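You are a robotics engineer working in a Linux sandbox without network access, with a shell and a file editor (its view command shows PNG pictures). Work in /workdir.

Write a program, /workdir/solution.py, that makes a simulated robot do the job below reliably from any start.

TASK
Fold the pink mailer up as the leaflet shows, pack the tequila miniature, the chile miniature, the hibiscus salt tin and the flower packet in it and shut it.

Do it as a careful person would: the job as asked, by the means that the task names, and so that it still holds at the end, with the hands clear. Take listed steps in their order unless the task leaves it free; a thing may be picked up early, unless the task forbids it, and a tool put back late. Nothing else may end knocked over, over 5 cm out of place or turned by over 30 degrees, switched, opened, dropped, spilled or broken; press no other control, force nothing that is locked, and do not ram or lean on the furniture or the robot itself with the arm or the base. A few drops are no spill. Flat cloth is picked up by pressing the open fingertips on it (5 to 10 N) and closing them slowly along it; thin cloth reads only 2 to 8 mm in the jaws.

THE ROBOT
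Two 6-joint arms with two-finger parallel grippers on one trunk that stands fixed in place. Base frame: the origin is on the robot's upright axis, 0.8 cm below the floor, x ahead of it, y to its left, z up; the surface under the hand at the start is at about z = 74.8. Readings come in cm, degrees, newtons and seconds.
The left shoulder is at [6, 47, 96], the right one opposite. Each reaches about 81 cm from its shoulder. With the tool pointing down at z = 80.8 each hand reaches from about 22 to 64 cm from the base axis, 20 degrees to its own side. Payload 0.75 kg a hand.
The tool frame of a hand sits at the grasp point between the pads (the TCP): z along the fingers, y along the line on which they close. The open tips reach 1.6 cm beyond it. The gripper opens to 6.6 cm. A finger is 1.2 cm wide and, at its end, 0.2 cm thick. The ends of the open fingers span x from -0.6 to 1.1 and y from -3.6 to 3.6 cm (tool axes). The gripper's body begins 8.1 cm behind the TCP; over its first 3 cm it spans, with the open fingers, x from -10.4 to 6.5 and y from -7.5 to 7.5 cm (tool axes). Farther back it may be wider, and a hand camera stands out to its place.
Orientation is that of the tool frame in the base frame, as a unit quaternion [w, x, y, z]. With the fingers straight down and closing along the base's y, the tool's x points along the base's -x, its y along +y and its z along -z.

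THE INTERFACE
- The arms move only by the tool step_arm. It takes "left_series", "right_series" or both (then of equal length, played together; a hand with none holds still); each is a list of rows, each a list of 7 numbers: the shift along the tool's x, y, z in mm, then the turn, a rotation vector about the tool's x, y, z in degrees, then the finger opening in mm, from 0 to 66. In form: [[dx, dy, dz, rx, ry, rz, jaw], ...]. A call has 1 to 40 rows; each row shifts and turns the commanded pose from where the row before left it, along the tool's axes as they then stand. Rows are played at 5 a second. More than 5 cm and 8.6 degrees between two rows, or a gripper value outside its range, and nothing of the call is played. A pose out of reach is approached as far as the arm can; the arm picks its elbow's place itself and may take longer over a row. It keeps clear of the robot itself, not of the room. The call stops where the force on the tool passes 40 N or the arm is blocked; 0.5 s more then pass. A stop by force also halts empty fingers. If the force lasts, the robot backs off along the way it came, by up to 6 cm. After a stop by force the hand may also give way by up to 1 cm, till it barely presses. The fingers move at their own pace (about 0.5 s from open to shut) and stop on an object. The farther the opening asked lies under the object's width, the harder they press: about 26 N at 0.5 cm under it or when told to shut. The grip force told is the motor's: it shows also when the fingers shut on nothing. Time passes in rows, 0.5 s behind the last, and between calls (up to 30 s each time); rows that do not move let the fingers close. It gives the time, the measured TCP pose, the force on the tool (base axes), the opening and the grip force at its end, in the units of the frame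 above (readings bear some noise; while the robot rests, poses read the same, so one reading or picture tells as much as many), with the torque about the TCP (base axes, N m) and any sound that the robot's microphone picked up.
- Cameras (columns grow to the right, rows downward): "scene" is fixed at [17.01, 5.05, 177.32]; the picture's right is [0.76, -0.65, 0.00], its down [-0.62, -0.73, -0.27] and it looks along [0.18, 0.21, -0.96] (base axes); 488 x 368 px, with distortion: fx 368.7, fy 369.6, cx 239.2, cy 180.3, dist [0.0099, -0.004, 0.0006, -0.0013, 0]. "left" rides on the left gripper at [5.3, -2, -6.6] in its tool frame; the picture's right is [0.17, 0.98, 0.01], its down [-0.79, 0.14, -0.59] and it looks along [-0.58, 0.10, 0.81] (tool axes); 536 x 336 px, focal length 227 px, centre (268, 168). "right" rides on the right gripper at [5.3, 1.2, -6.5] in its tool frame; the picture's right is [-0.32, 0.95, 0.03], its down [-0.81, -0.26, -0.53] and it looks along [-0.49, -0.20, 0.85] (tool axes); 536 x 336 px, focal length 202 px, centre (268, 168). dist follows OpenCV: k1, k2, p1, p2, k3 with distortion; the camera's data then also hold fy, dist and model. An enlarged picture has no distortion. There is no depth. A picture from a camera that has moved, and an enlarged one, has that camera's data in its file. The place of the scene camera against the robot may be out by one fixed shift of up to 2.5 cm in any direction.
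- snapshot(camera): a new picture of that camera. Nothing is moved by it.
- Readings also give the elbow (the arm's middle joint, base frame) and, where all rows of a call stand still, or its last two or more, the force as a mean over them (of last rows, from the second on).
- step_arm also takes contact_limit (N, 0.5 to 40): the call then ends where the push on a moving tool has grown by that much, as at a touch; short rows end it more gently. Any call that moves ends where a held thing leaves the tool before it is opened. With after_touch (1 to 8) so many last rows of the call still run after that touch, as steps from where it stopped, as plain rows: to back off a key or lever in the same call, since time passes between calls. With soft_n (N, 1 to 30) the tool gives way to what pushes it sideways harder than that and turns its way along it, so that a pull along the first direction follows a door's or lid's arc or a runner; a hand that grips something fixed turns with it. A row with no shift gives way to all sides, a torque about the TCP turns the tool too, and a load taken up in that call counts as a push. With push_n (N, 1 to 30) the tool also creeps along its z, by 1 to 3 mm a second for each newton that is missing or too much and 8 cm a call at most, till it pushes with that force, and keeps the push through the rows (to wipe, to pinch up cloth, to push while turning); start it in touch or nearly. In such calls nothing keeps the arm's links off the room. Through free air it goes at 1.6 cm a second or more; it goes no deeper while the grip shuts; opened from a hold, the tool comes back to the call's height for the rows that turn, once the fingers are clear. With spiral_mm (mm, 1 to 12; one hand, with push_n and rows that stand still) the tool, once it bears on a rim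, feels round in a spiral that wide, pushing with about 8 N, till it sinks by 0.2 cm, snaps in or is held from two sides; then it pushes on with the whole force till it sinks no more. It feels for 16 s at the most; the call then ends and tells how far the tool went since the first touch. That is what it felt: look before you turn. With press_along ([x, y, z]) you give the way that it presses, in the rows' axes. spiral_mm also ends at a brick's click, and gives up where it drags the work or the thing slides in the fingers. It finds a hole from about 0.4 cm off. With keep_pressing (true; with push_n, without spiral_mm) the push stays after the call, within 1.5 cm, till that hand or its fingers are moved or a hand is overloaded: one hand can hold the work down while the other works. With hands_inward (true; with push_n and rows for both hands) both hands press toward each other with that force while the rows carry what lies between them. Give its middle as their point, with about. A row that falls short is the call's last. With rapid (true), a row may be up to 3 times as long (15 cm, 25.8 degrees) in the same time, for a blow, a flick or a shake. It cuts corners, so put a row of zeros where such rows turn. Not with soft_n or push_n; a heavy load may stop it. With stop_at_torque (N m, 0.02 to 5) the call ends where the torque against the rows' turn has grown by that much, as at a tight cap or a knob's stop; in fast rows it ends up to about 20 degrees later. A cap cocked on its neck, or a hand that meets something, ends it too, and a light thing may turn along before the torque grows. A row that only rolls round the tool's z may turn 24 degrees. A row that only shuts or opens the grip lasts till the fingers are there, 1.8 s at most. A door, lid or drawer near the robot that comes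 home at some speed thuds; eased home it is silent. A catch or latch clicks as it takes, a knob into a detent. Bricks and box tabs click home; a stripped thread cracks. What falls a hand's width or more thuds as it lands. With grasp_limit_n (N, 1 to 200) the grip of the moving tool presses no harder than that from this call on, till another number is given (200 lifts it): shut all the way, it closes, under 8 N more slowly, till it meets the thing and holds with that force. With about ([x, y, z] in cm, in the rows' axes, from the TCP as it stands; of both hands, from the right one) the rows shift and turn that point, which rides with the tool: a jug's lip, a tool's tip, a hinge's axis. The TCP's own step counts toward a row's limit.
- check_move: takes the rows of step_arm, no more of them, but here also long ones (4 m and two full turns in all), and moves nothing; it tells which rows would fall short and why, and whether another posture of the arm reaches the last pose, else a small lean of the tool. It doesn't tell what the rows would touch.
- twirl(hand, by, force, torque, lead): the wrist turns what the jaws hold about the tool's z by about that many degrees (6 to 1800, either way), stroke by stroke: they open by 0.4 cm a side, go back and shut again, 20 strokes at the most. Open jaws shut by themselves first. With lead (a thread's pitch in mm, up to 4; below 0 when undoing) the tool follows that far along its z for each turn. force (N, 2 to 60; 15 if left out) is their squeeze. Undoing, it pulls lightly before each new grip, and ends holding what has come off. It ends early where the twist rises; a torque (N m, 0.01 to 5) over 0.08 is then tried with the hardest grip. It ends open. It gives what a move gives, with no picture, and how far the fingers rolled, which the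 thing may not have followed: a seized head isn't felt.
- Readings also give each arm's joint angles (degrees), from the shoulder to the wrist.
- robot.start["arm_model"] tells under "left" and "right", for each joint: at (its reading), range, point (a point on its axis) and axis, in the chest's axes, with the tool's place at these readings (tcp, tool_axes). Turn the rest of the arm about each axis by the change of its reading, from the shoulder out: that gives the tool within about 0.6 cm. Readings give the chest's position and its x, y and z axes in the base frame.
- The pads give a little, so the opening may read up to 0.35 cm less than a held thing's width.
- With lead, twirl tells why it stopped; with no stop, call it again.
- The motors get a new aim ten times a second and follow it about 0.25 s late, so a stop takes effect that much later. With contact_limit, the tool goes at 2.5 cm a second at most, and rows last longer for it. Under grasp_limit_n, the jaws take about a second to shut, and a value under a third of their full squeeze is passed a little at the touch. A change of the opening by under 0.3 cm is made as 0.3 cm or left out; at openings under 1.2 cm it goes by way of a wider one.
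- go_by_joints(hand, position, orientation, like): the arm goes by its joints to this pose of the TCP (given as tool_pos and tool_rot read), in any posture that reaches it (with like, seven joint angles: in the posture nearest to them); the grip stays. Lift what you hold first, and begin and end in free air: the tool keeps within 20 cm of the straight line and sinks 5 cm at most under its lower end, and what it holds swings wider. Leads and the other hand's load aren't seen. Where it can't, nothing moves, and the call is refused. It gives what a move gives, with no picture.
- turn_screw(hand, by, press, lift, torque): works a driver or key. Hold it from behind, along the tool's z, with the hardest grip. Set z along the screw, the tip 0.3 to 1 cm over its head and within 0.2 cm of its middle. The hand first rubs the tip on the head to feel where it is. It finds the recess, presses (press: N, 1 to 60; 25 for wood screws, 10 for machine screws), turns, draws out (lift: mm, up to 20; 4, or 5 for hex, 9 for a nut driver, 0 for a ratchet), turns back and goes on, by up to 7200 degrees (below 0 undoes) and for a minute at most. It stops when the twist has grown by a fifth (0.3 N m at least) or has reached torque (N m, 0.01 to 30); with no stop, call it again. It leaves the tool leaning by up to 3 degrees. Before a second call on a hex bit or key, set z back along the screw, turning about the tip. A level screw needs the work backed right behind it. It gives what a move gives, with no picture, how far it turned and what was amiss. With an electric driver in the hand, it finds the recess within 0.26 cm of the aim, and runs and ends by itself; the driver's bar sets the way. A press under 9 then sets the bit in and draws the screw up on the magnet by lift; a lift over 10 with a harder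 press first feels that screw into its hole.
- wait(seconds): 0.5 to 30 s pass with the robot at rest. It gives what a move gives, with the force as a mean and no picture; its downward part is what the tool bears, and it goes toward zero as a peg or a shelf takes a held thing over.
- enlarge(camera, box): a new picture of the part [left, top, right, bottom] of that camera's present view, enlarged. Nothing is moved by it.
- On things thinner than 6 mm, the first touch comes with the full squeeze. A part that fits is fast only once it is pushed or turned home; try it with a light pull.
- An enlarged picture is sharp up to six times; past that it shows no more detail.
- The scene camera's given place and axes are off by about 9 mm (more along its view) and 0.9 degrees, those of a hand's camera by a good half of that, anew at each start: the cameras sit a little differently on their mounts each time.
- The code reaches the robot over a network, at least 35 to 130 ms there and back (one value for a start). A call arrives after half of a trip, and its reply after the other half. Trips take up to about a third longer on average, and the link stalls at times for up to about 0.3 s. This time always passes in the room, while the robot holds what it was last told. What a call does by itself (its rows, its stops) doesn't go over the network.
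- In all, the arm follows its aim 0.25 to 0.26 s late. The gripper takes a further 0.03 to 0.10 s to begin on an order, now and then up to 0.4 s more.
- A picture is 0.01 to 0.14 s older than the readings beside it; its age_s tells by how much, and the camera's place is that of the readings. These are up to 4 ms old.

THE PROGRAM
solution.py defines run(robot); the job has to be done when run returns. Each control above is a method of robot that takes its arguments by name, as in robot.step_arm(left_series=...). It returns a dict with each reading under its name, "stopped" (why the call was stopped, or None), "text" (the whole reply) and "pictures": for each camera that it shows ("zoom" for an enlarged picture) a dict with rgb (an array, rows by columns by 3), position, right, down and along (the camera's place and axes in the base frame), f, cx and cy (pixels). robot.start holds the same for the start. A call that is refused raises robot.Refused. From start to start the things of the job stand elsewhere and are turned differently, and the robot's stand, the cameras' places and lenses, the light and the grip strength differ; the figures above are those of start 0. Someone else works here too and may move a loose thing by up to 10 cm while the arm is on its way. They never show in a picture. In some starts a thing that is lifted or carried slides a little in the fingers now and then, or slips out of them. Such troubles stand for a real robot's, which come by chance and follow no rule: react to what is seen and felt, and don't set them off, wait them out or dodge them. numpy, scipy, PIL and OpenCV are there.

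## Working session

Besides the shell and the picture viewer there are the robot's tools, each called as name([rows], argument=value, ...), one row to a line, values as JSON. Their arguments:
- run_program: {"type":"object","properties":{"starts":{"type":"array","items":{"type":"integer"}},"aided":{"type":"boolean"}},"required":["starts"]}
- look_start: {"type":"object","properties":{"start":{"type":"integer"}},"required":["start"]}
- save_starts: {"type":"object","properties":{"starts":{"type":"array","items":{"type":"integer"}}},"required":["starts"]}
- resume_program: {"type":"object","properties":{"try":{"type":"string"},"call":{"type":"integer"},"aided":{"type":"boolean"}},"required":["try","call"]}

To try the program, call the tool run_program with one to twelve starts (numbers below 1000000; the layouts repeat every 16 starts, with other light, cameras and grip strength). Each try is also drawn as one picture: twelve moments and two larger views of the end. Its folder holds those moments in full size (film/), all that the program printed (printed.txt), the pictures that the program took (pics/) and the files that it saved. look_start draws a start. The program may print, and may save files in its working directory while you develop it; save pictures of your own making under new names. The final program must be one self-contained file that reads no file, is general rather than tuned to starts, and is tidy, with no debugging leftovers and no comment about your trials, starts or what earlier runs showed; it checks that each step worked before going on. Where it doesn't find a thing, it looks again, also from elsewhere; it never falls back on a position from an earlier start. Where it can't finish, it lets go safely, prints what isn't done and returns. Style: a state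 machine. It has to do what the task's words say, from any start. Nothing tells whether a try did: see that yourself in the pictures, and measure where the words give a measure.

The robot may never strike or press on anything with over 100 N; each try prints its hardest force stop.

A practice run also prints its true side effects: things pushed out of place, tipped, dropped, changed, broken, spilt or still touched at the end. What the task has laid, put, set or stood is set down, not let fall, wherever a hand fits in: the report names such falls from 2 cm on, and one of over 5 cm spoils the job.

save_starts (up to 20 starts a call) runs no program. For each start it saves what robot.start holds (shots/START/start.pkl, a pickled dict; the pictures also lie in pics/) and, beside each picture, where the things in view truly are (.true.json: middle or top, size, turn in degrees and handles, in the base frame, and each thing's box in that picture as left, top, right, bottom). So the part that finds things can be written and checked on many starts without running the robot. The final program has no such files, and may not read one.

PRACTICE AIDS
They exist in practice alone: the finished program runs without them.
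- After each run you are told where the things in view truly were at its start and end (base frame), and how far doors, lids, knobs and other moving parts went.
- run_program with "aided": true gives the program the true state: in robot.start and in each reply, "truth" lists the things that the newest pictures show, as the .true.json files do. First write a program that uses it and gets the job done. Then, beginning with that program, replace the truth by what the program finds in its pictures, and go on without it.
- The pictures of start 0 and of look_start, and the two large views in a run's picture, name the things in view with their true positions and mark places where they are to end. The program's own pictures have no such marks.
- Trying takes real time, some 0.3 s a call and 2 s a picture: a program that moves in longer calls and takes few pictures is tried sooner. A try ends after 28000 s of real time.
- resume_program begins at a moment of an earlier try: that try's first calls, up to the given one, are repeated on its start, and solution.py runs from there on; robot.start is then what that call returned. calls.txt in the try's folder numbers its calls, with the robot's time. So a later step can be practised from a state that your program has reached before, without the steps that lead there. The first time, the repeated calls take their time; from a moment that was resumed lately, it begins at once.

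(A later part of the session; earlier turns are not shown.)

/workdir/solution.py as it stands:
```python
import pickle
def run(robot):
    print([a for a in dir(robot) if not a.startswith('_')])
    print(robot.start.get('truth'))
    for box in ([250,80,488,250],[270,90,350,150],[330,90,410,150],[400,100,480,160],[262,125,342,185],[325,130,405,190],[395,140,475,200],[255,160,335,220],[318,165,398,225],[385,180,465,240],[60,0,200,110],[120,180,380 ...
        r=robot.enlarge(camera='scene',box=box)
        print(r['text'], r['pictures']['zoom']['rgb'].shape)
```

run_program(starts=[3], aided=true)

```text
start 3: the program ran to its end; ended at 1 s after 12 calls; force stops 0; side effects: none; picture: runs/002_start3/film.png
truly, at the start (base frame, cm): pink mailer middle [50.9, 17.7, 73.8], turned 103.0 degrees; tequila miniature middle [49.1, -16.7, 74.5], turned -115.0 degrees; pink mailer inside top [50.5, 17.6, 73.9], turned 103.0 degrees; chile miniature middle [52.7, 48.9, 74.5], turned 49.0 degrees; hibiscus salt tin middle [28.5, 49.0, 74.6], turned 166.0 degrees; flower packet middle [29.7, -12.2, 74.5], turned -89.0 degrees; pink mailer right inner wall middle [46.7, 36.8, 73.8], turned to 0.0 degrees (shut 90.0, open 0.0); pink mailer right wall top middle [47.4, 33.6, 73.8], turned to 0.0 degrees (shut 90.0, open 0.0); pink mailer right outer wall middle [48.1, 30.3, 73.8], turned to -0.0 degrees (shut 90.0, open 0.0); pink mailer right back ear middle [39.7, 27.6, 73.8], turned to 0.0 degrees (shut 90.0, open 0.0); pink mailer right front ear middle [56.9, 31.4, 73.8], turned to -0.0 degrees (shut 90.0, open 0.0); pink mailer right lid wing middle [31.1, 24.5, 73.8], turned to 0.0 degrees (shut 90.0, open 0.0); pink mailer left lid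 wing middle [35.9, 3.1, 73.8], turned to 0.0 degrees (shut 90.0, open 0.0); pink mailer tuck flap middle [25.4, 12.0, 73.8], turned to -0.0 degrees (shut 90.0, open 0.0); pink mailer lid middle [33.6, 13.8, 73.8], turned to -0.0 degrees (shut 90.0, open 0.0); pink mailer back wall middle [42.2, 15.7, 73.8], turned to -0.0 degrees (shut 90.0, open 0.0)
truly, at the end (base frame, cm): pink mailer middle [50.9, 17.7, 73.8], turned 103.0 degrees; tequila miniature middle [49.1, -16.7, 74.5], turned -115.0 degrees; pink mailer inside top [50.5, 17.6, 73.9], turned 103.0 degrees; chile miniature middle [52.7, 48.9, 74.5], turned 49.0 degrees; hibiscus salt tin middle [28.5, 49.0, 74.6], turned 166.0 degrees; flower packet middle [29.7, -12.2, 74.5], turned -89.0 degrees; pink mailer right inner wall middle [46.7, 36.8, 73.8], turned to 0.0 degrees (shut 90.0, open 0.0); pink mailer right wall top middle [47.4, 33.6, 73.8], turned to 0.0 degrees (shut 90.0, open 0.0); pink mailer right outer wall middle [48.1, 30.3, 73.8], turned to -0.0 degrees (shut 90.0, open 0.0); pink mailer right back ear middle [39.7, 27.6, 73.8], turned to 0.0 degrees (shut 90.0, open 0.0); pink mailer right front ear middle [56.9, 31.4, 73.8], turned to -0.0 degrees (shut 90.0, open 0.0); pink mailer right lid wing middle [31.1, 24.5, 73.8], turned to 0.0 degrees (shut 90.0, open 0.0); pink mailer left lid wing middle [35.9, 3.1, 73.8], turned to 0.0 degrees (shut 90.0, open 0.0); pink mailer tuck flap middle [25.4, 12.0, 73.8], turned to -0.0 degrees (shut 90.0, open 0.0); pink mailer lid middle [33.6, 13.8, 73.8], turned to -0.0 degrees (shut 90.0, open 0.0); pink mailer back wall middle [42.2, 15.7, 73.8], turned to -0.0 degrees (shut 90.0, open 0.0)
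truly, parts that move: pink mailer right inner wall turns from 90 (shut) to 0 (open) degrees: 0 at the start, 0 to 0 on the way, 0 at the end; pink mailer right wall top turns from 90 (shut) to 0 (open) degrees: 0 at the start, 0 to 0 on the way, 0 at the end; pink mailer right outer wall turns from 90 (shut) to 0 (open) degrees: -0 at the start, -0 to -0 on the way, -0 at the end; pink mailer right back ear turns from 90 (shut) to 0 (open) degrees: 0 at the start, 0 to 0 on the way, 0 at the end; pink mailer right front ear turns from 90 (shut) to 0 (open) degrees: -0 at the start, -0 to -0 on the way, -0 at the end; pink mailer right lid wing turns from 90 (shut) to 0 (open) degrees: 0 at the start, 0 to 0 on the way, 0 at the end; pink mailer left lid wing turns from 90 (shut) to 0 (open) degrees: 0 at the start, 0 to 0 on the way, 0 at the end; pink mailer tuck flap turns from 90 (shut) to 0 (open) degrees: -0 at the start, -0 to -0 on the way, -0 at the end
ink mailer right wall top', 'centre': [47.4, 33.6, 73.8], 'moves': 'turns', 'axis': [0.98, 0.22, 0.0], 'pivot': [47.5, 33.2, 73.8], 'now': 0.0, 'shut_open': [90.0, 0.0]}, {'name': 'pink mailer right outer wall', 'centre': [48.1, 30.3, 73.8], 'moves': 'turns', 'axis': [0.98, 0.22, 0.0], 'pivot': [48.8, 27.3, 73.8], 'now': -0.0, 'shut_open': [90.0, 0.0]}, {'name': 'pink mailer right back ear', 'centre': [39.7, 27.6, 73.8], 'handles': [[39.6, 29.7, 73.8]], 'moves': 'turns', 'axis': [0.98, 0.22, 0.0], 'pivot': [40.0, 25.0, 73.8], 'now': 0.0, 'shut_open': [90.0, 0.0]}, {'name': 'pink mailer right front ear', 'centre': [56.9, 31.4, 73.8], 'handles': [[56.1, 33.4, 73.8]], 'moves': 'turns', 'axis': [0.98, 0.22, 0.0], 'pivot': [57.7, 28.9, 73.8], 'now': -0.0, 'shut_open': [90.0, 0.0]}, {'name': 'pink mailer right lid wing',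 'centre': [31.1, 24.5, 73.8], 'handles': [[29.5, 26.3, 73.8]], 'moves': 'turns', 'axis': [0.98, 0.22, 0.0], 'pivot': [31.9, 22.4, 73.8], 'now': 0.0, 'shut_open': [90.0, 0.0]}, {'name': 'pink mailer left lid wing', 'centre': [35.9, 3.1, 73.8], 'handles': [[35.2, 0.8, 73.8]], 'moves': 'turns', 'axis': [-0.98, -0.22, 0.0], 'pivot': [35.6, 5.4, 73.8], 'now': 0.0, 'shut_open': [90.0, 0.0]}, {'name': 'pink mailer tuck flap', 'centre': [25.4, 12.0, 73.8], 'handles': [[23.5, 11.6, 73.8]], 'moves': 'turns', 'axis': [-0.22, 0.98, 0.0], 'pivot': [28.0, 12.6, 73.8], 'now': -0.0, 'shut_open': [90.0, 0.0]}, {'name': 'pink mailer lid', 'centre': [33.6, 13.8, 73.8], 'moves': 'turns', 'axis': [-0.22, 0.98, 0.0], 'pivot': [39.2, 15.1, 73.8], 'now': -0.0, 'shut_open': [90.0, 0.0]}, {'name': 'pink mailer back wall', 'centre': [42.2, 15.7, 73.8], 'moves': 'turns', 'axis': [-0.22, 0.98, 0.0], 'pivot': [45.2, 16.4, 73.8], 'now': -0.0, 'shut_open': [90.0, 0.0]}]
2.05 times; it has an f, cx and cy of its own (372, 488, 3)
6.11 times; it has an f, cx and cy of its own (372, 488, 3)
6.11 times; it has an f, cx and cy of its own (372, 488, 3)
6.11 times; it has an f, cx and cy of its own (372, 488, 3)
6.11 times; it has an f, cx and cy of its own (372, 488, 3)
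6.11 times; it has an f, cx and cy of its own (372, 488, 3)
6.11 times; it has an f, cx and cy of its own (372, 488, 3)
6.11 times; it has an f, cx and cy of its own (372, 488, 3)
6.11 times; it has an f, cx and cy of its own (372, 488, 3)
6.11 times; it has an f, cx and cy of its own (372, 488, 3)
3.39 times; it has an f, cx and cy of its own (372, 488, 3)
1.87 times; it has an f, cx and cy of its own (372, 488, 3)
```

```bash
cd /workdir; ls -R runs/002_start3 | head -80; head -c 600 runs/002_start3/printed.txt; cat runs/002_start3/calls.txt; python3 -c "
import cv2,glob,numpy as np
f=sorted(glob.glob('runs/002_start3/pics/*zoom.png'))
ims=[cv2.imread(x) for x in f]
cv2.imwrite('v/a.png',np.vstack([np.hstack(ims[1+r*3:4+r*3]) for r in range(3)]))
cv2.imwrite('v/b.png',np.hstack([ims[0],ims[10],ims[11]]))
"
```

```text
runs/002_start3:
calls.txt
film
film.png
pics
printed.txt
solution.py

runs/002_start3/film:
00_0s.png
01_0s.png
02_0s.png
03_0s.png
04_0s.png
05_0s.png
06_1s.png
07_1s.png
08_1s.png
09_1s.png
10_1s.png
11_1s.png

runs/002_start3/pics:
000_left.json
000_left.png
000_right.json
000_right.png
000_scene.json
000_scene.png
001_zoom.json
001_zoom.png
002_zoom.json
002_zoom.png
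003_zoom.json
003_zoom.png
004_zoom.json
004_zoom.png
005_zoom.json
005_zoom.png
006_zoom.json
006_zoom.png
007_zoom.json
007_zoom.png
008_zoom.json
008_zoom.png
009_zoom.json
009_zoom.png
010_zoom.json
010_zoom.png
011_zoom.json
011_zoom.png
012_zoom.json
012_zoom.png
['Refused', 'start']
[{'name': 'pink mailer', 'centre': [50.9, 17.7, 73.8], 'size': [19.6, 11.8, 0.3], 'yaw': 103.0, 'tilt': 0, 'foot_top_z': [73.6, 73.9]}, {'name': 'tequila miniature', 'centre': [49.1, -16.7, 74.5], 'size': [4.2, 8.7, 1.7], 'yaw': -115.0, 'tilt': 0, 'foot_top_z': [73.6, 75.3]}, {'name': 'pink mailer inside', 'top': [50.5, 17.6, 73.9], 'size': [15.2, 9.1], 'yaw': 103.0}, {'name': 'chile miniature', 'centre': [52.7, 48.9, 74.5], 'size': [4.2, 8.7, 1.7], 'yaw': 49.0, 'tilt': 0, 'foot_top_z': [73.6, 75.3]}, {'name': 'hibiscus salt tin', 'centre': [28.5, 49.0, 74.6], 'size': [5.01 0.1 s enlarge
2 0.1 s enlarge
3 0.2 s enlarge
4 0.3 s enlarge
5 0.3 s enlarge
6 0.4 s enlarge
7 0.5 s enlarge
8 0.5 s enlarge
9 0.6 s enlarge
10 0.7 s enlarge
11 0.7 s enlarge
12 0.8 s enlarge
```

View /workdir/v/a.png

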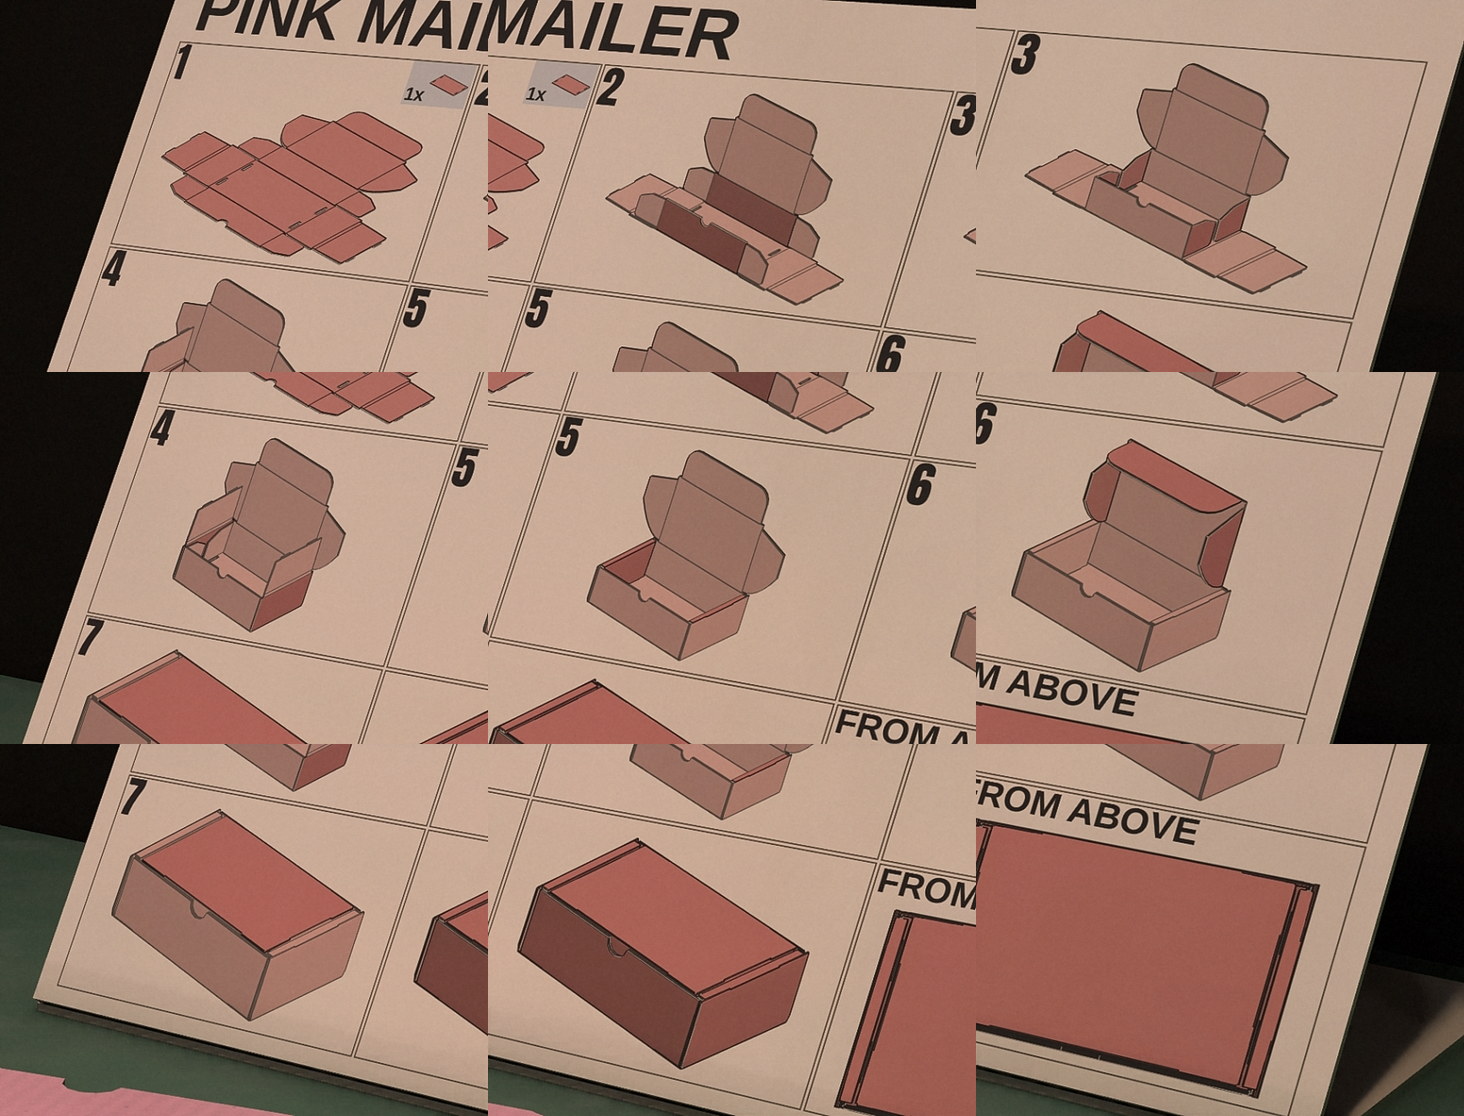

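View /workdir/v/b.png

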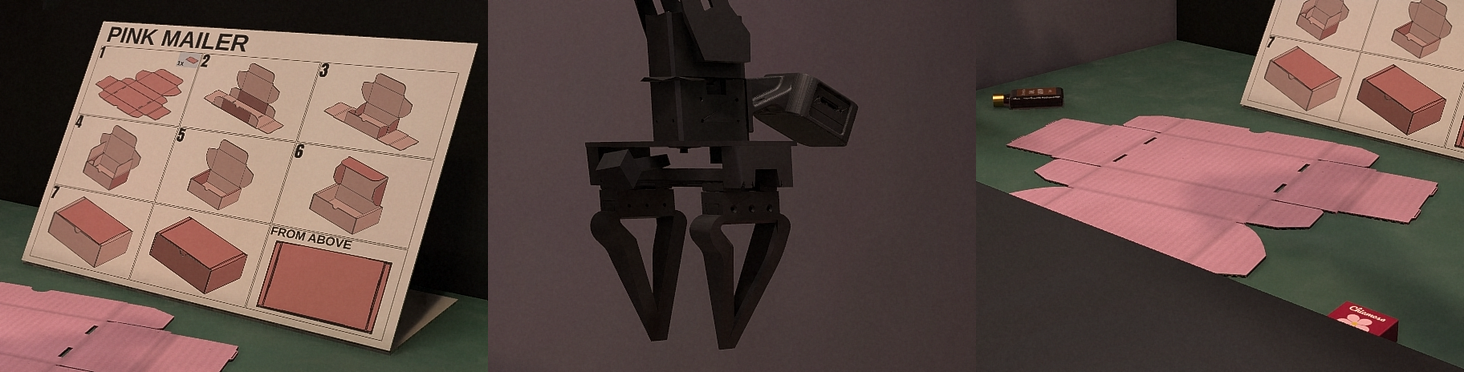

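```bash
cd /workdir; pip list 2>/dev/null | head -50; which gcc g++ cc; python3 - <<'EOF'
import json,numpy as np,collections
acc=collections.defaultdict(list)
for i in range(16):
    T={}
    for c in ['scene','left','right']:
        for t in json.load(open(f'shots/{i}/pics/000_{c}.true.json'))['things']: T[t['name']]=t
    m=T['pink mailer']; c=np.array(m['centre']); a=np.radians(m['yaw'])
    if 'pink mailer tuck flap' in T:
        d=np.array(T['pink mailer tuck flap']['centre'])-c; a=np.arctan2(d[1],d[0])-np.pi/2
    else: continue
    R=np.array([[np.cos(a),-np.sin(a),0],[np.sin(a),np.cos(a),0],[0,0,1]])
    for n,t in T.items():
        if n.startswith('pink mailer '):
            for k in ['centre','pivot','top']:
                if k in t: acc[n,k].append(R.T@(np.array(t[k])-c))
            if 'handles' in t: acc[n,'h'].append(R.T@(np.array(t['handles'][0])-c))
            if 'axis' in t: acc[n,'axis'].append(R.T@np.array(t['axis']))
    print(i,[n for n in T if 'pink' not in n])
for k in sorted(acc): print(k,np.round(np.mean(acc[k],0),2),np.round(np.std(acc[k],0),2).max(),len(acc[k]))
EOF
```

```text
3 ['tequila miniature', 'chile miniature', 'hibiscus salt tin', 'flower packet']
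7 ['tequila miniature', 'chile miniature', 'hibiscus salt tin', 'flower packet']
13 ['tequila miniature', 'chile miniature', 'hibiscus salt tin', 'flower packet']
('pink mailer back wall', 'axis') [ 1. -0.  0.] 0.0 3
('pink mailer back wall', 'centre') [-0.04  8.95  0.  ] 0.03 3
('pink mailer back wall', 'pivot') [-0.04  5.9   0.  ] 0.04 3
('pink mailer front wall', 'axis') [-1.    0.01  0.  ] 0.0 1
('pink mailer front wall', 'centre') [-0.09 -8.9   0.  ] 0.0 1
('pink mailer front wall', 'pivot') [-0.04 -5.9   0.  ] 0.0 1
('pink mailer inside', 'top') [-0.04  0.4   0.1 ] 0.03 3
('pink mailer left back ear', 'axis') [0. 1. 0.] 0.0 2
('pink mailer left back ear', 'centre') [-12.14   8.83   0.  ] 0.03 2
('pink mailer left back ear', 'h') [-14.24   8.43   0.  ] 0.02 2
('pink mailer left back ear', 'pivot') [-9.56  9.04  0.  ] 0.01 2
('pink mailer left front ear', 'axis') [0. 1. 0.] 0.0 2
('pink mailer left front ear', 'centre') [-12.2   -8.81   0.  ] 0.05 2
('pink mailer left front ear', 'h') [-14.25  -8.4    0.  ] 0.02 2
('pink mailer left front ear', 'pivot') [-9.53 -9.02  0.  ] 0.03 2
('pink mailer left inner wall', 'axis') [0. 1. 0.] 0.0 2
('pink mailer left inner wall', 'centre') [-19.65   0.08   0.  ] 0.02 2
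('pink mailer left inner wall', 'h') [-21.87   0.06   0.  ] 0.03 2
('pink mailer left inner wall', 'pivot') [-16.65   0.02   0.  ] 0.02 2
('pink mailer left lid wing', 'axis') [-0.  1.  0.] 0.0 1
('pink mailer left lid wing', 'centre') [-10.98  17.82   0.  ] 0.0 1
('pink mailer left lid wing', 'h') [-13.07  19.01   0.  ] 0.0 1
('pink mailer left lid wing', 'pivot') [-8.67 17.61  0.  ] 0.0 1
('pink mailer left outer wall', 'axis') [0. 1. 0.] 0.0 2
('pink mailer left outer wall', 'centre') [-1.297e+01  1.000e-02  0.000e+00] 0.01 2
('pink mailer left outer wall', 'pivot') [-9.92  0.04  0.  ] 0.01 2
('pink mailer left wall top', 'axis') [0. 1. 0.] 0.0 2
('pink mailer left wall top', 'centre') [-16.35   0.02   0.  ] 0.03 2
('pink mailer left wall top', 'pivot') [-15.99   0.03   0.  ] 0.03 2
('pink mailer lid', 'axis') [ 1. -0.  0.] 0.0 3
('pink mailer lid', 'centre') [-1.000e-02  1.774e+01  0.000e+00] 0.04 3
('pink mailer lid', 'pivot') [-1.000e-02  1.198e+01  0.000e+00] 0.02 3
('pink mailer right back ear', 'axis') [-0. -1.  0.] 0.0 2
('pink mailer right back ear', 'centre') [12.11  8.78  0.  ] 0.01 2
('pink mailer right back ear', 'h') [14.14  8.39  0.  ] 0.04 2
('pink mailer right back ear', 'pivot') [9.48 9.01 0.  ] 0.04 2
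('pink mailer right front ear', 'axis') [ 0. -1.  0.] 0.0 1
('pink mailer right front ear', 'centre') [12.06 -8.84  0.  ] 0.0 1
('pink mailer right front ear', 'h') [14.19 -8.5   0.  ] 0.0 1
('pink mailer right front ear', 'pivot') [ 9.45 -9.08  0.  ] 0.0 1
('pink mailer right inner wall', 'axis') [ 0. -1.  0.] 0.0 1
('pink mailer right inner wall', 'centre') [19.56 -0.07  0.  ] 0.0 1
('pink mailer right inner wall', 'h') [21.81 -0.06  0.  ] 0.0 1
('pink mailer right inner wall', 'pivot') [16.6  -0.02  0.  ] 0.0 1
('pink mailer right lid wing', 'axis') [-0. -1.  0.] 0.0 3
('pink mailer right lid wing', 'centre') [10.95 17.82  0.  ] 0.03 3
('pink mailer right lid wing', 'h') [13.07 19.02  0.  ] 0.03 3
('pink mailer right lid wing', 'pivot') [ 8.71 17.55  0.  ] 0.03 3
('pink mailer right outer wall', 'axis') [ 0. -1.  0.] 0.0 1
('pink mailer right outer wall', 'centre') [12.91 -0.02  0.  ] 0.0 1
('pink mailer right outer wall', 'pivot') [ 9.83 -0.04  0.  ] 0.0 1
('pink mailer right wall top', 'axis') [ 0. -1.  0.] 0.0 1
('pink mailer right wall top', 'centre') [16.28 -0.05  0.  ] 0.0 1
('pink mailer right wall top', 'pivot') [15.87 -0.06  0.  ] 0.0 1
('pink mailer tuck flap', 'axis') [ 1. -0.  0.] 0.0 3
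('pink mailer tuck flap', 'centre') [-0.   26.17  0.  ] 0.03 3
('pink mailer tuck flap', 'h') [2.000e-02 2.808e+01 0.000e+00] 0.04 3
('pink mailer tuck flap', 'pivot') [-0.   23.46  0.  ] 0.02 3which: no gcc in (/usr/local/sbin:/usr/local/bin:/usr/sbin:/usr/bin:/sbin:/bin)
which: no g++ in (/usr/local/sbin:/usr/local/bin:/usr/sbin:/usr/bin:/sbin:/bin)
which: no cc in (/usr/local/sbin:/usr/local/bin:/usr/sbin:/usr/bin:/sbin:/bin)
```

View /workdir/runs/002_start3/film.png

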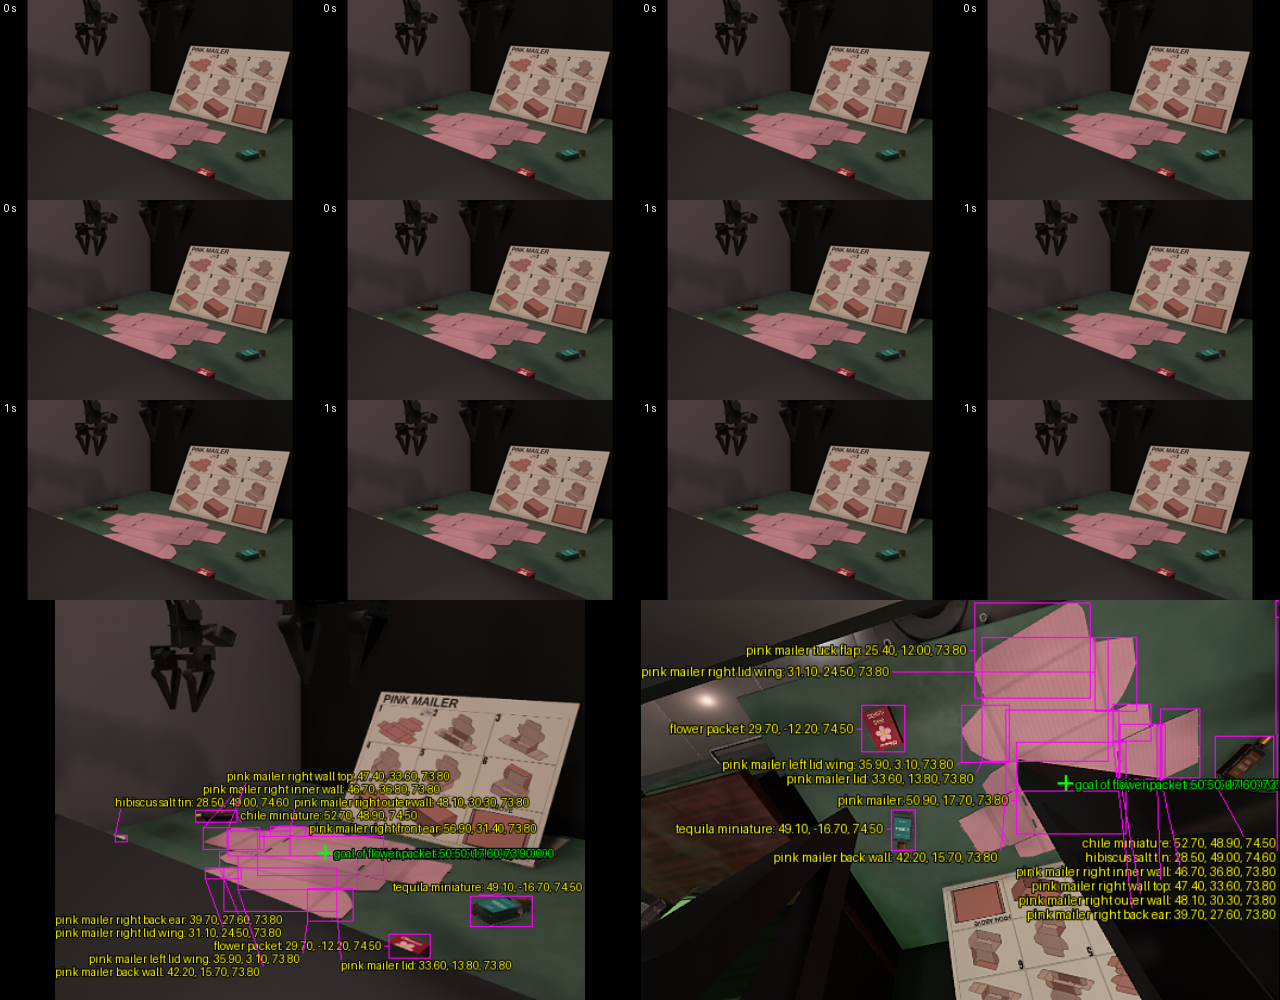

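```bash
mkdir -p /workdir/dev; cd /workdir; cat > dev/base.py <<'EOF'
import math, pickle, time
import cv2
import numpy as np
from scipy.spatial.transform import Rotation, Slerp

def unit(v):
    v=np.asarray(v,float); return v/np.linalg.norm(v)
def rot(axis,deg): return Rotation.from_rotvec(unit(axis)*math.radians(deg)).as_matrix()
def rz(deg): return rot([0,0,1],deg)
def q2R(q): return Rotation.from_quat([q[1],q[2],q[3],q[0]]).as_matrix()
def R2q(R):
    q=Rotation.from_matrix(R).as_quat(); return [float(q[3]),float(q[0]),float(q[1]),float(q[2])]
def rv(R): return np.degrees(Rotation.from_matrix(R).as_rotvec())
def frame(z,y):
    z=unit(z); y=np.asarray(y,float); y=unit(y-z*(y@z)); return np.column_stack([np.cross(y,z),y,z])
DOWN=frame([0,0,-1],[0,1,0])

class Rig:
    def __init__(s,robot):
        s.robot=robot; s.last=robot.start; s.log=[]
        s.cmd={h:s.read(h) for h in ('left','right')}
        s.jaw={h:min(66.,max(0.,s.last[h+'_opening']*10)) for h in ('left','right')}
    def read(s,h): return np.array(s.last[h+'_tool_pos'],float),q2R(s.last[h+'_tool_rot'])
    def play(s,paths,**kw):
        n=max(len(p) for p in paths.values())
        for a in range(0,n,40):
            args={}
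            for h,path in paths.items():
                p0,R0=s.cmd[h]; rows=[]
                for i in range(a,min(n,a+40)):
                    p,R,j=path[min(i,len(path)-1)]
                    rows.append([float(x) for x in [*(R0.T@(p-p0)*10),*rv(R0.T@R),j]]); p0,R0=p,R
                s.cmd[h]=(p0,R0); s.jaw[h]=j; args[h+'_series']=rows
            s.last=s.robot.step_arm(**args,**kw)
            if s.last['stopped']: print('STOP',s.last['stopped']); break
        return s.last
    def line(s,h,p=None,R=None,jaw=None,step=2.5,ang=7,frm=None,n=None):
        p0,R0,j0=frm if frm else (*s.cmd[h],s.jaw[h])
        p=p0 if p is None else np.asarray(p,float); R=R0 if R is None else R; jaw=j0 if jaw is None else jaw
        w=Rotation.from_matrix(R0.T@R).as_rotvec()
        n=n or max(1,math.ceil(np.linalg.norm(p-p0)/step),math.ceil(np.degrees(np.linalg.norm(w))/ang))
        return [(p0+(p-p0)*t,R0@Rotation.from_rotvec(w*t).as_matrix(),jaw) for t in np.arange(1,n+1)/n]
    def go(s,h,p=None,R=None,jaw=None,step=2.5,ang=7,**kw):
        return s.play({h:s.line(h,p,R,jaw,step,ang)},**kw)
    def show(s,h,tag=''):
        p,R=s.read(h); pc,Rc=s.cmd[h]
        print(tag,h,'t',s.last['clock'],'cmd',np.round(pc,2),'err',np.round(p-pc,2),np.round(rv(R@Rc.T),1),'F',s.last[h+'_contact_force'],'T',s.last[h+'_torque'],'q',s.last[h+'_joint angles'],'o',s.last[h+'_opening'])
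    def snap(s,cam,tag='',box=None):
        r=s.robot.snapshot(camera=cam) if box is None else s.robot.enlarge(camera=cam,box=[int(b) for b in box])
        pic=r['pictures'][cam if box is None else 'zoom']
        s.log.append(dict(tag=tag,cam=cam,box=box,pic=pic,truth=r.get('truth'),state={k:v for k,v in s.last.items() if k not in('pictures','truth')},cmd=dict(s.cmd)))
        return r
    def save(s): pickle.dump(s.log,open('log.pkl','wb'))

def project(pic,P):
    d=np.atleast_2d(P)-pic['position']; z=d@pic['along']
    return np.column_stack([pic['cx']+pic['f']*(d@pic['right'])/z,pic['cy']+pic.get('fy',pic['f'])*(d@pic['down'])/z])
EOF
cat > dev/e1.py <<'EOF'
def run(robot):
    import os; print(os.getcwd(),os.listdir('.'))
    g=Rig(robot); sc=robot.start['pictures']['scene']
    t=time.time()
    r=g.go('left'); print(r['text'],list(r.keys()),list(r['pictures'].keys()),time.time()-t)
    for i in range(3): g.go('left'); g.show('left','zero')
    g.go('right',[25,-25,100],DOWN); g.show('right')
    g.go('left',[25,50,105],DOWN); g.show('left')
    t=time.time(); g.snap('scene','full'); print(time.time()-t)
    c=project(sc,[37,23,75])[0]
    g.snap('scene','z',[c[0]-130,c[1]-98,c[0]+130,c[1]+98])
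    for dx in(-70,0,70):
        for dy in (-56,0,56): g.snap('scene','z',[c[0]+dx-45,c[1]+dy-34,c[0]+dx+45,c[1]+dy+34])
    for p in ([30,24,105],[30,24,95],[30,24,85],[30,24,80]):
        g.go('left',p,DOWN); g.show('left'); g.go('left'); g.show('left','again'); g.snap('left','above')
    g.go('left',jaw=0); g.snap('left','shut')
    for z in np.arange(79,74.4,-.5):
        g.go('left',[30,24,z]); g.show('left','down')
    g.snap('left','pressed')
    g.go('left'); g.show('left','again')
    g.go('left',[30,24,80]); g.show('left','up')
    r=g.go('left',[30,24,73],step=.3,contact_limit=4); g.show('left','touch'); print(r['text'])
    g.go('left'); g.show('left','again')
    g.cmd['left']=g.read('left')
    g.go('left',[30,24,85],DOWN); g.show('left','up')
    # side views of the gripper
    for nm,R in (('yflat',frame([.6,-.8,0],[.8,.6,0])),('xflat',frame([.6,-.8,0],[0,0,1]))):
        g.go('left',[36,10,115],R,jaw=66); g.show('left',nm)
        for jaw in (66,0):
            g.go('left',jaw=jaw)
            p,R=g.read('left')
            c=project(sc,p-R[:,2]*8)[0]; g.snap('scene',nm,[c[0]-120,c[1]-90,c[0]+120,c[1]+90])
            c=project(sc,p-R[:,2]*2)[0]; g.snap('scene',nm,[c[0]-56,c[1]-42,c[0]+56,c[1]+42])
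    g.save()
EOF
cat > mk.sh <<'EOF'
#!/bin/bash
cd /workdir; cat "${@/#/dev/}" > solution.py; python3 -m py_compile solution.py
EOF
chmod +x mk.sh; ./mk.sh base.py e1.py
```

```text
(no output)
```

run_program(starts=[1], aided=true)

```text
start 1: the program ran to its end; ended at 53 s after 61 calls; force stops 1, the hardest at 47 N; side effects: none; picture: runs/003_start1/film.png
truly, at the start (base frame, cm): pink mailer middle [30.9, 24.3, 75.1], turned -102.0 degrees; tequila miniature middle [36.8, -13.8, 75.8], turned 98.0 degrees; pink mailer inside top [31.3, 24.2, 75.3], turned -102.0 degrees; chile miniature middle [43.0, -0.8, 75.8], turned -175.0 degrees; hibiscus salt tin middle [32.1, 51.8, 75.8], turned 100.0 degrees; flower packet middle [39.8, 55.1, 75.9], turned 7.0 degrees; pink mailer right inner wall middle [26.9, 5.1, 75.1], turned to 0.0 degrees (shut 90.0, open 0.0); pink mailer right back ear middle [37.1, 10.6, 75.1], turned to 0.0 degrees (shut 90.0, open 0.0); pink mailer right wall top middle [27.6, 8.4, 75.1], turned to 0.0 degrees (shut 90.0, open 0.0); pink mailer right outer wall middle [28.3, 11.7, 75.1], turned to -0.0 degrees (shut 90.0, open 0.0); pink mailer right lid wing middle [46.1, 9.9, 75.1], turned to 0.0 degrees (shut 90.0, open 0.0); pink mailer right front ear middle [19.8, 14.3, 75.1], turned to -0.0 degrees (shut 90.0, open 0.0); pink mailer back wall middle [39.7, 22.4, 75.1], turned to -0.0 degrees (shut 90.0, open 0.0); pink mailer lid middle [48.3, 20.6, 75.1], turned to -0.0 degrees (shut 90.0, open 0.0); pink mailer left wall top middle [34.3, 40.2, 75.1], turned to 0.0 degrees (shut 90.0, open 0.0); pink mailer left inner wall middle [35.0, 43.5, 75.1], turned to 0.0 degrees (shut 90.0, open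 0.0)
truly, at the end (base frame, cm): pink mailer middle [31.0, 24.4, 75.1], turned -102.0 degrees; tequila miniature middle [36.8, -13.8, 75.8], turned 98.0 degrees; pink mailer inside top [31.4, 24.4, 75.3], turned -102.0 degrees; chile miniature middle [43.0, -0.8, 75.8], turned -175.0 degrees; hibiscus salt tin middle [32.1, 51.8, 75.8], turned 100.0 degrees; flower packet middle [39.8, 55.1, 75.9], turned 7.0 degrees; pink mailer right back ear middle [37.1, 10.7, 75.1], turned to 0.0 degrees (shut 90.0, open 0.0); vodka bottle middle [50.8, -50.0, 94.3], turned -120.0 degrees; pink mailer right outer wall middle [28.3, 11.8, 75.1], turned to 0.0 degrees (shut 90.0, open 0.0); pink mailer right wall top middle [27.6, 8.5, 75.1], turned to -0.0 degrees (shut 90.0, open 0.0); pink mailer right lid wing middle [46.2, 10.0, 75.1], turned to 0.0 degrees (shut 90.0, open 0.0); pink mailer back wall middle [39.8, 22.6, 75.1], turned to 0.0 degrees (shut 90.0, open 0.0); pink mailer right inner wall middle [26.9, 5.3, 75.1], turned to -0.0 degrees (shut 90.0, open 0.0); pink mailer lid middle [48.3, 20.7, 75.1], turned to -0.0 degrees (shut 90.0, open 0.0); pink mailer right front ear middle [19.8, 14.4, 75.1], turned to 0.0 degrees (shut 90.0, open 0.0); dry vermouth bottle middle [61.1, -42.2, 112.8], turned -138.0 degrees
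truly, parts that move: pink mailer right inner wall turns from 90 (shut) to 0 (open) degrees: 0 at the start, 0 to 0 on the way, -0 at the end; pink mailer right back ear turns from 90 (shut) to 0 (open) degrees: 0 at the start, 0 to 0 on the way, 0 at the end; pink mailer right wall top turns from 90 (shut) to 0 (open) degrees: 0 at the start, 0 to 0 on the way, -0 at the end; pink mailer right outer wall turns from 90 (shut) to 0 (open) degrees: -0 at the start, -0 to -0 on the way, 0 at the end; pink mailer right lid wing turns from 90 (shut) to 0 (open) degrees: 0 at the start, 0 to 0 on the way, 0 at the end; pink mailer right front ear turns from 90 (shut) to 0 (open) degrees: -0 at the start, -0 to -0 on the way, 0 at the end; pink mailer back wall turns from 90 (shut) to 0 (open) degrees: -0 at the start, -0 to -0 on the way, 0 at the end; pink mailer lid turns from 90 (shut) to 0 (open) degrees: -0 at the start, -0 to -0 on the way, -0 at the end
 44.5] o 0.0
down left t 30.8 cmd [30.  24.  74.5] err [ 0.58 -0.25  2.24] [-0.6 -1.4  0. ] F [-3.4, 2.7, 14.3] T [0.16, 0.22, -0.1] q [43.7, 21.8, 0.0, 124.4, -1.0, 32.4, 44.5] o 0.02
again left t 31.8 cmd [30.  24.  74.5] err [ 0.58 -0.25  2.24] [-0.6 -1.4  0. ] F [-4.1, 2.9, 13.6] T [0.16, 0.21, -0.07] q [43.7, 21.8, 0.0, 124.4, -1.0, 32.4, 44.5] o 0.02
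up left t 33.0 cmd [30. 24. 80.] err [0.05 0.23 1.1 ] [ 0.3 -0.5 -0. ] F [-1.4, 0.5, -4.9] T [-0.06, -0.02, -0.01] q [43.8, 14.5, 0.0, 124.0, -0.9, 41.5, 44.4] o 0.0
STOP stopped in row 21 (left hand): the force on the tool changed by as much as was asked; the commanded pose now lies on the row's line, as far along as the tool got
touch left t 37.7 cmd [30. 24. 73.] err [ 0.64 -0.28  3.74] [-0.6 -1.4  0.1] F [-0.4, -0.4, 1.4] T [-0.05, -0.1, 0.05] q [43.7, 21.8, 0.0, 124.3, -1.0, 32.4, 44.5] o 0.0
clock: 37.7
left_tool_pos: [30.64, 23.72, 76.74]
left_tool_rot: [0.012, -0.001, 1.0, -0.005]
left_contact_force: [-0.4, -0.4, 1.4]
left_torque: [-0.05, -0.1, 0.05]
left_opening: 0.0
left_grasp_force: 0.1
left_joint angles: [43.7, 21.8, 0.0, 124.3, -1.0, 32.4, 44.5]
left_elbow: [18.09, 35.5, 121.62]
right_tool_pos: [24.73, -24.87, 99.98]
right_tool_rot: [0.002, -0.002, 1.0, 0.004]
right_contact_force: [0.7, 1.7, 0.3]
right_torque: [-0.06, 0.05, 0.01]
right_opening: 6.6
right_grasp_force: 0.0
right_joint angles: [49.6, -12.1, 0.0, 114.8, 0.2, 76.7, 49.3]
right_elbow: [5.69, -47.31, 126.59]
left joints allow a turn about the tool's z of: [220.0, -130.0]
chest position: [0.02, 0.0, 96.02]
chest axes: [[1.0, 0.0, 0.0], [0.0, 1.0, 0.0], [0.0, 0.0, 1.0]]
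stops so far: 1, the hardest at 47 N
stopped in row 21 (left hand): the force on the tool changed by as much as was asked; the commanded pose now lies on the row's line, as far along as the tool got
again left t 38.6 cmd [30. 24. 73.] err [ 0.64 -0.28  3.74] [-0.7 -1.4  0. ] F [3.1, -4.1, -0.4] T [0.06, 0.05, 0.02] q [43.7, 21.8, 0.0, 124.3, -0.9, 32.4, 44.3] o 0.0
up left t 40.0 cmd [30. 24. 85.] err [-0.49  0.62 -0.5 ] [1.1 1.1 0. ] F [-0.6, -0.6, -5.1] T [-0.06, -0.1, -0.11] q [43.6, 9.4, 0.0, 122.8, 0.0, 49.3, 43.5] o 0.0
yflat left t 43.8 cmd [ 36.  10. 115.] err [-0.66  1.47 -3.34] [5.7 7.3 4. ] F [-8.0, 2.5, -0.5] T [0.45, -0.27, -0.07] q [51.3, -13.6, 0.0, 126.6, -172.1, 14.2, 174.7] o 6.6
xflat left t 50.1 cmd [ 36.  10. 115.] err [-0.46  1.53 -3.08] [4.3 7.9 4.8] F [-0.4, 2.3, -2.5] T [-0.1, -0.09, 0.03] q [51.5, -13.4, 0.0, 126.5, -168.7, 15.0, 82.8] o 6.6
```

```bash
cd /workdir; d=$(ls -d runs/* | tail -1); ls $d; cat $d/printed.txt
```

```text
calls.txt
film
film.png
log.pkl
pics
printed.txt
solution.py
/workdir/runs/003_start1 ['.link', 'solution.py', 'printed.txt', 'pics']
clock: 0.8
left_tool_pos: [32.38, 42.22, 107.83]
left_tool_rot: [-0.01, 0.001, 1.0, 0.002]
left_contact_force: [0.2, -0.2, 0.0]
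left_mean force: [0.04, -0.17, -0.35]
left_torque: [-0.04, -0.04, 0.02]
left_opening: 6.6
left_grasp_force: 0.1
left_joint angles: [10.2, -16.4, 0.0, 103.8, 0.0, 93.8, 10.1]
left_elbow: [3.31, 47.49, 126.5]
right_tool_pos: [34.99, 0.77, 95.1]
right_tool_rot: [-0.008, -0.004, 1.0, -0.012]
right_contact_force: [-8.7, -12.7, -4.0]
right_mean force: [-7.01, -10.96, -3.55]
right_torque: [0.1, -0.07, -0.01]
right_opening: 6.6
right_grasp_force: 0.0
right_joint angles: [58.8, 49.8, 0.0, 32.1, 0.0, 99.8, 58.2]
right_elbow: [19.9, -24.11, 110.8]
left joints allow a turn about the tool's z of: [180.0, -160.0]
chest position: [0.02, 0.0, 96.02]
chest axes: [[1.0, 0.0, 0.0], [0.0, 1.0, 0.0], [0.0, 0.0, 1.0]] ['stopped', 'text', 'clock', 'left_tool_pos', 'left_tool_rot', 'left_contact_force', 'left_mean force', 'left_torque', 'left_opening', 'left_grasp_force', 'left_joint angles', 'left_elbow', 'right_tool_pos', 'right_tool_rot', 'right_contact_force', 'right_mean force', 'right_torque', 'right_opening', 'right_grasp_force', 'right_joint angles', 'right_elbow', "left joints allow a turn about the tool's z of", 'chest position', 'chest axes', 'truth', 'pictures'] [] 0.4004662036895752
zero left t 1.6 cmd [ 32.39  42.21 107.83] err [-0.01  0.01  0.  ] [0. 0. 0.] F [0.5, 1.0, -0.5] T [-0.05, -0.03, 0.02] q [10.2, -16.4, 0.0, 103.8, 0.0, 93.8, 10.1] o 6.6
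zero left t 2.5 cmd [ 32.39  42.21 107.83] err [-0.01  0.01  0.  ] [0. 0. 0.] F [0.0, -0.3, -0.3] T [-0.07, 0.01, -0.01] q [10.2, -16.4, 0.0, 103.8, 0.0, 93.8, 10.1] o 6.6
zero left t 3.3 cmd [ 32.39  42.21 107.83] err [-0.01  0.01  0.  ] [0. 0. 0.] F [0.7, 0.5, -0.7] T [-0.1, -0.01, -0.02] q [10.2, -16.4, 0.0, 103.8, 0.0, 93.8, 10.1] o 6.6
 right t 6.5 cmd [ 25. -25. 100.] err [-0.21  0.2   0.01] [ 0.5 -0.2  0.1] F [2.4, 6.0, 0.9] T [0.04, -0.06, -0.11] q [49.6, -11.9, 0.0, 114.6, 0.2, 76.8, 49.4] o 6.6
 left t 8.1 cmd [ 25.  50. 105.] err [ 0.23 -0.16  0.06] [-0.2 -0.1  0.3] F [4.8, -0.6, 4.1] T [0.03, 0.08, 0.05] q [-8.6, -31.4, 0.0, 120.8, 0.2, 90.6, -8.4] o 6.6
0.399611234664917
 left t 12.7 cmd [ 30.  24. 105.] err [-0.14  0.44 -0.22] [0.5 0.1 0.2] F [-3.7, 4.7, -3.4] T [-0.09, -0.03, -0.14] q [43.6, -5.6, 0.0, 98.8, -0.3, 87.2, 43.7] o 6.6
again left t 13.5 cmd [ 30.  24. 105.] err [-0.1   0.41 -0.21] [0.5 0.1 0.3] F [-3.9, 5.6, -3.9] T [-0.06, 0.03, -0.06] q [43.6, -5.5, 0.0, 98.6, -0.3, 87.3, 43.8] o 6.6
 left t 15.1 cmd [30. 24. 95.] err [0.24 0.15 0.53] [-0.  -0.5  0.3] F [1.4, -0.2, 3.0] T [0.0, 0.07, -0.05] q [43.5, -1.5, 0.0, 112.3, -0.3, 68.8, 43.9] o 6.6
again left t 16.0 cmd [30. 24. 95.] err [0.26 0.12 0.4 ] [-0.  -0.5  0.3] F [1.4, 0.2, 2.7] T [0.04, 0.12, -0.05] q [43.5, -1.4, 0.0, 112.5, -0.3, 68.6, 43.9] o 6.6
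 left t 17.6 cmd [30. 24. 85.] err [0.33 0.01 0.49] [-0.  -0.5  0.3] F [0.5, -1.0, 2.8] T [0.02, 0.07, -0.01] q [43.6, 8.6, 0.0, 121.5, -0.4, 49.5, 44.1] o 6.6
again left t 18.4 cmd [30. 24. 85.] err [0.29 0.04 0.38] [-0.  -0.5  0.3] F [0.7, -1.0, 2.9] T [0.02, 0.09, -0.02] q [43.6, 8.7, 0.0, 121.7, -0.4, 49.3, 44.1] o 6.6
 left t 19.6 cmd [30. 24. 80.] err [ 0.48 -0.08  0.41] [-0.  -0.6  0.3] F [1.3, -0.3, 2.6] T [0.05, 0.07, 0.05] q [43.5, 16.0, 0.0, 123.5, -0.5, 40.1, 44.2] o 6.6
again left t 20.5 cmd [30. 24. 80.] err [ 0.47 -0.07  0.33] [-0.1 -0.6  0.3] F [1.1, -1.0, 3.1] T [0.03, 0.07, 0.04] q [43.5, 16.1, 0.0, 123.5, -0.5, 40.0, 44.2] o 6.6
down left t 22.8 cmd [30. 24. 79.] err [ 0.49 -0.04  0.43] [-0.2 -0.9  0.3] F [1.8, -1.5, 2.9] T [0.05, 0.03, 0.07] q [43.5, 17.3, 0.0, 124.0, -0.7, 37.9, 44.3] o 0.0
down left t 23.7 cmd [30.  24.  78.5] err [ 0.53 -0.06  0.39] [-0.2 -0.9  0.3] F [0.6, -2.1, 3.2] T [0.11, 0.02, 0.06] q [43.5, 18.3, 0.0, 124.0, -0.7, 36.9, 44.3] o 0.0
down left t 24.6 cmd [30. 24. 78.] err [ 0.52 -0.06  0.42] [-0.2 -0.9  0.3] F [1.6, -1.3, 3.0] T [0.1, 0.05, 0.02] q [43.5, 19.0, 0.0, 124.2, -0.7, 35.9, 44.3] o 0.0
down left t 25.4 cmd [30.  24.  77.5] err [ 0.5  -0.04  0.4 ] [-0.2 -0.8  0.3] F [-0.2, -0.7, 2.1] T [0.09, 0.02, -0.01] q [43.5, 19.9, 0.0, 124.2, -0.7, 35.2, 44.3] o 0.0
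down left t 26.2 cmd [30. 24. 77.] err [ 0.5  -0.03  0.43] [-0.2 -0.9  0.3] F [1.2, -1.2, 3.1] T [0.06, 0.07, -0.01] q [43.5, 20.6, 0.0, 124.4, -0.7, 34.2, 44.3] o 0.0
down left t 27.1 cmd [30.  24.  76.5] err [ 0.49 -0.03  0.42] [-0.2 -0.9  0.3] F [0.2, -0.9, 3.0] T [0.11, 0.03, -0.04] q [43.5, 21.5, 0.0, 124.4, -0.8, 33.4, 44.3] o 0.0
down left t 27.9 cmd [30. 24. 76.] err [ 0.5  -0.03  0.74] [-0.2 -0.9  0.3] F [-0.6, 2.4, 14.5] T [0.14, 0.15, 0.03] q [43.5, 21.8, 0.0, 124.4, -0.8, 33.0, 44.4] o 0.0
down left t 28.8 cmd [30.  24.  75.5] err [ 0.52 -0.02  1.23] [-0.2 -0.9  0.3] F [-4.3, 7.1, 29.4] T [0.24, 0.29, 0.12] q [43.4, 21.8, 0.0, 124.4, -0.8, 33.0, 44.4] o 0.0
STOP stopped in row 1 (left hand): the force on the tool passed its limit at 47 N (the readings are from after the stop); the commanded pose is now the measured one
down left t 29.9 cmd [30. 24. 75.] err [ 0.55 -0.24  1.77] [-0.5 -1.3  0. ] F [0.5, 0.4, -0.5] T [-0.06, -0.03, -0.02] q [43.7, 21.8, 0.0, 124.4, -1.0, 32.6, 44.5] o 0.0
down left t 30.8 cmd [30.  24.  74.5] err [ 0.58 -0.25  2.24] [-0.6 -1.4  0. ] F [-3.4, 2.7, 14.3] T [0.16, 0.22, -0.1] q [43.7, 21.8, 0.0, 124.4, -1.0, 32.4, 44.5] o 0.02
again left t 31.8 cmd [30.  24.  74.5] err [ 0.58 -0.25  2.24] [-0.6 -1.4  0. ] F [-4.1, 2.9, 13.6] T [0.16, 0.21, -0.07] q [43.7, 21.8, 0.0, 124.4, -1.0, 32.4, 44.5] o 0.02
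up left t 33.0 cmd [30. 24. 80.] err [0.05 0.23 1.1 ] [ 0.3 -0.5 -0. ] F [-1.4, 0.5, -4.9] T [-0.06, -0.02, -0.01] q [43.8, 14.5, 0.0, 124.0, -0.9, 41.5, 44.4] o 0.0
STOP stopped in row 21 (left hand): the force on the tool changed by as much as was asked; the commanded pose now lies on the row's line, as far along as the tool got
touch left t 37.7 cmd [30. 24. 73.] err [ 0.64 -0.28  3.74] [-0.6 -1.4  0.1] F [-0.4, -0.4, 1.4] T [-0.05, -0.1, 0.05] q [43.7, 21.8, 0.0, 124.3, -1.0, 32.4, 44.5] o 0.0
clock: 37.7
left_tool_pos: [30.64, 23.72, 76.74]
left_tool_rot: [0.012, -0.001, 1.0, -0.005]
left_contact_force: [-0.4, -0.4, 1.4]
left_torque: [-0.05, -0.1, 0.05]
left_opening: 0.0
left_grasp_force: 0.1
left_joint angles: [43.7, 21.8, 0.0, 124.3, -1.0, 32.4, 44.5]
left_elbow: [18.09, 35.5, 121.62]
right_tool_pos: [24.73, -24.87, 99.98]
right_tool_rot: [0.002, -0.002, 1.0, 0.004]
right_contact_force: [0.7, 1.7, 0.3]
right_torque: [-0.06, 0.05, 0.01]
right_opening: 6.6
right_grasp_force: 0.0
right_joint angles: [49.6, -12.1, 0.0, 114.8, 0.2, 76.7, 49.3]
right_elbow: [5.69, -47.31, 126.59]
left joints allow a turn about the tool's z of: [220.0, -130.0]
chest position: [0.02, 0.0, 96.02]
chest axes: [[1.0, 0.0, 0.0], [0.0, 1.0, 0.0], [0.0, 0.0, 1.0]]
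stops so far: 1, the hardest at 47 N
stopped in row 21 (left hand): the force on the tool changed by as much as was asked; the commanded pose now lies on the row's line, as far along as the tool got
again left t 38.6 cmd [30. 24. 73.] err [ 0.64 -0.28  3.74] [-0.7 -1.4  0. ] F [3.1, -4.1, -0.4] T [0.06, 0.05, 0.02] q [43.7, 21.8, 0.0, 124.3, -0.9, 32.4, 44.3] o 0.0
up left t 40.0 cmd [30. 24. 85.] err [-0.49  0.62 -0.5 ] [1.1 1.1 0. ] F [-0.6, -0.6, -5.1] T [-0.06, -0.1, -0.11] q [43.6, 9.4, 0.0, 122.8, 0.0, 49.3, 43.5] o 0.0
yflat left t 43.8 cmd [ 36.  10. 115.] err [-0.66  1.47 -3.34] [5.7 7.3 4. ] F [-8.0, 2.5, -0.5] T [0.45, -0.27, -0.07] q [51.3, -13.6, 0.0, 126.6, -172.1, 14.2, 174.7] o 6.6
xflat left t 50.1 cmd [ 36.  10. 115.] err [-0.46  1.53 -3.08] [4.3 7.9 4.8] F [-0.4, 2.3, -2.5] T [-0.1, -0.09, 0.03] q [51.5, -13.4, 0.0, 126.5, -168.7, 15.0, 82.8] o 6.6
```

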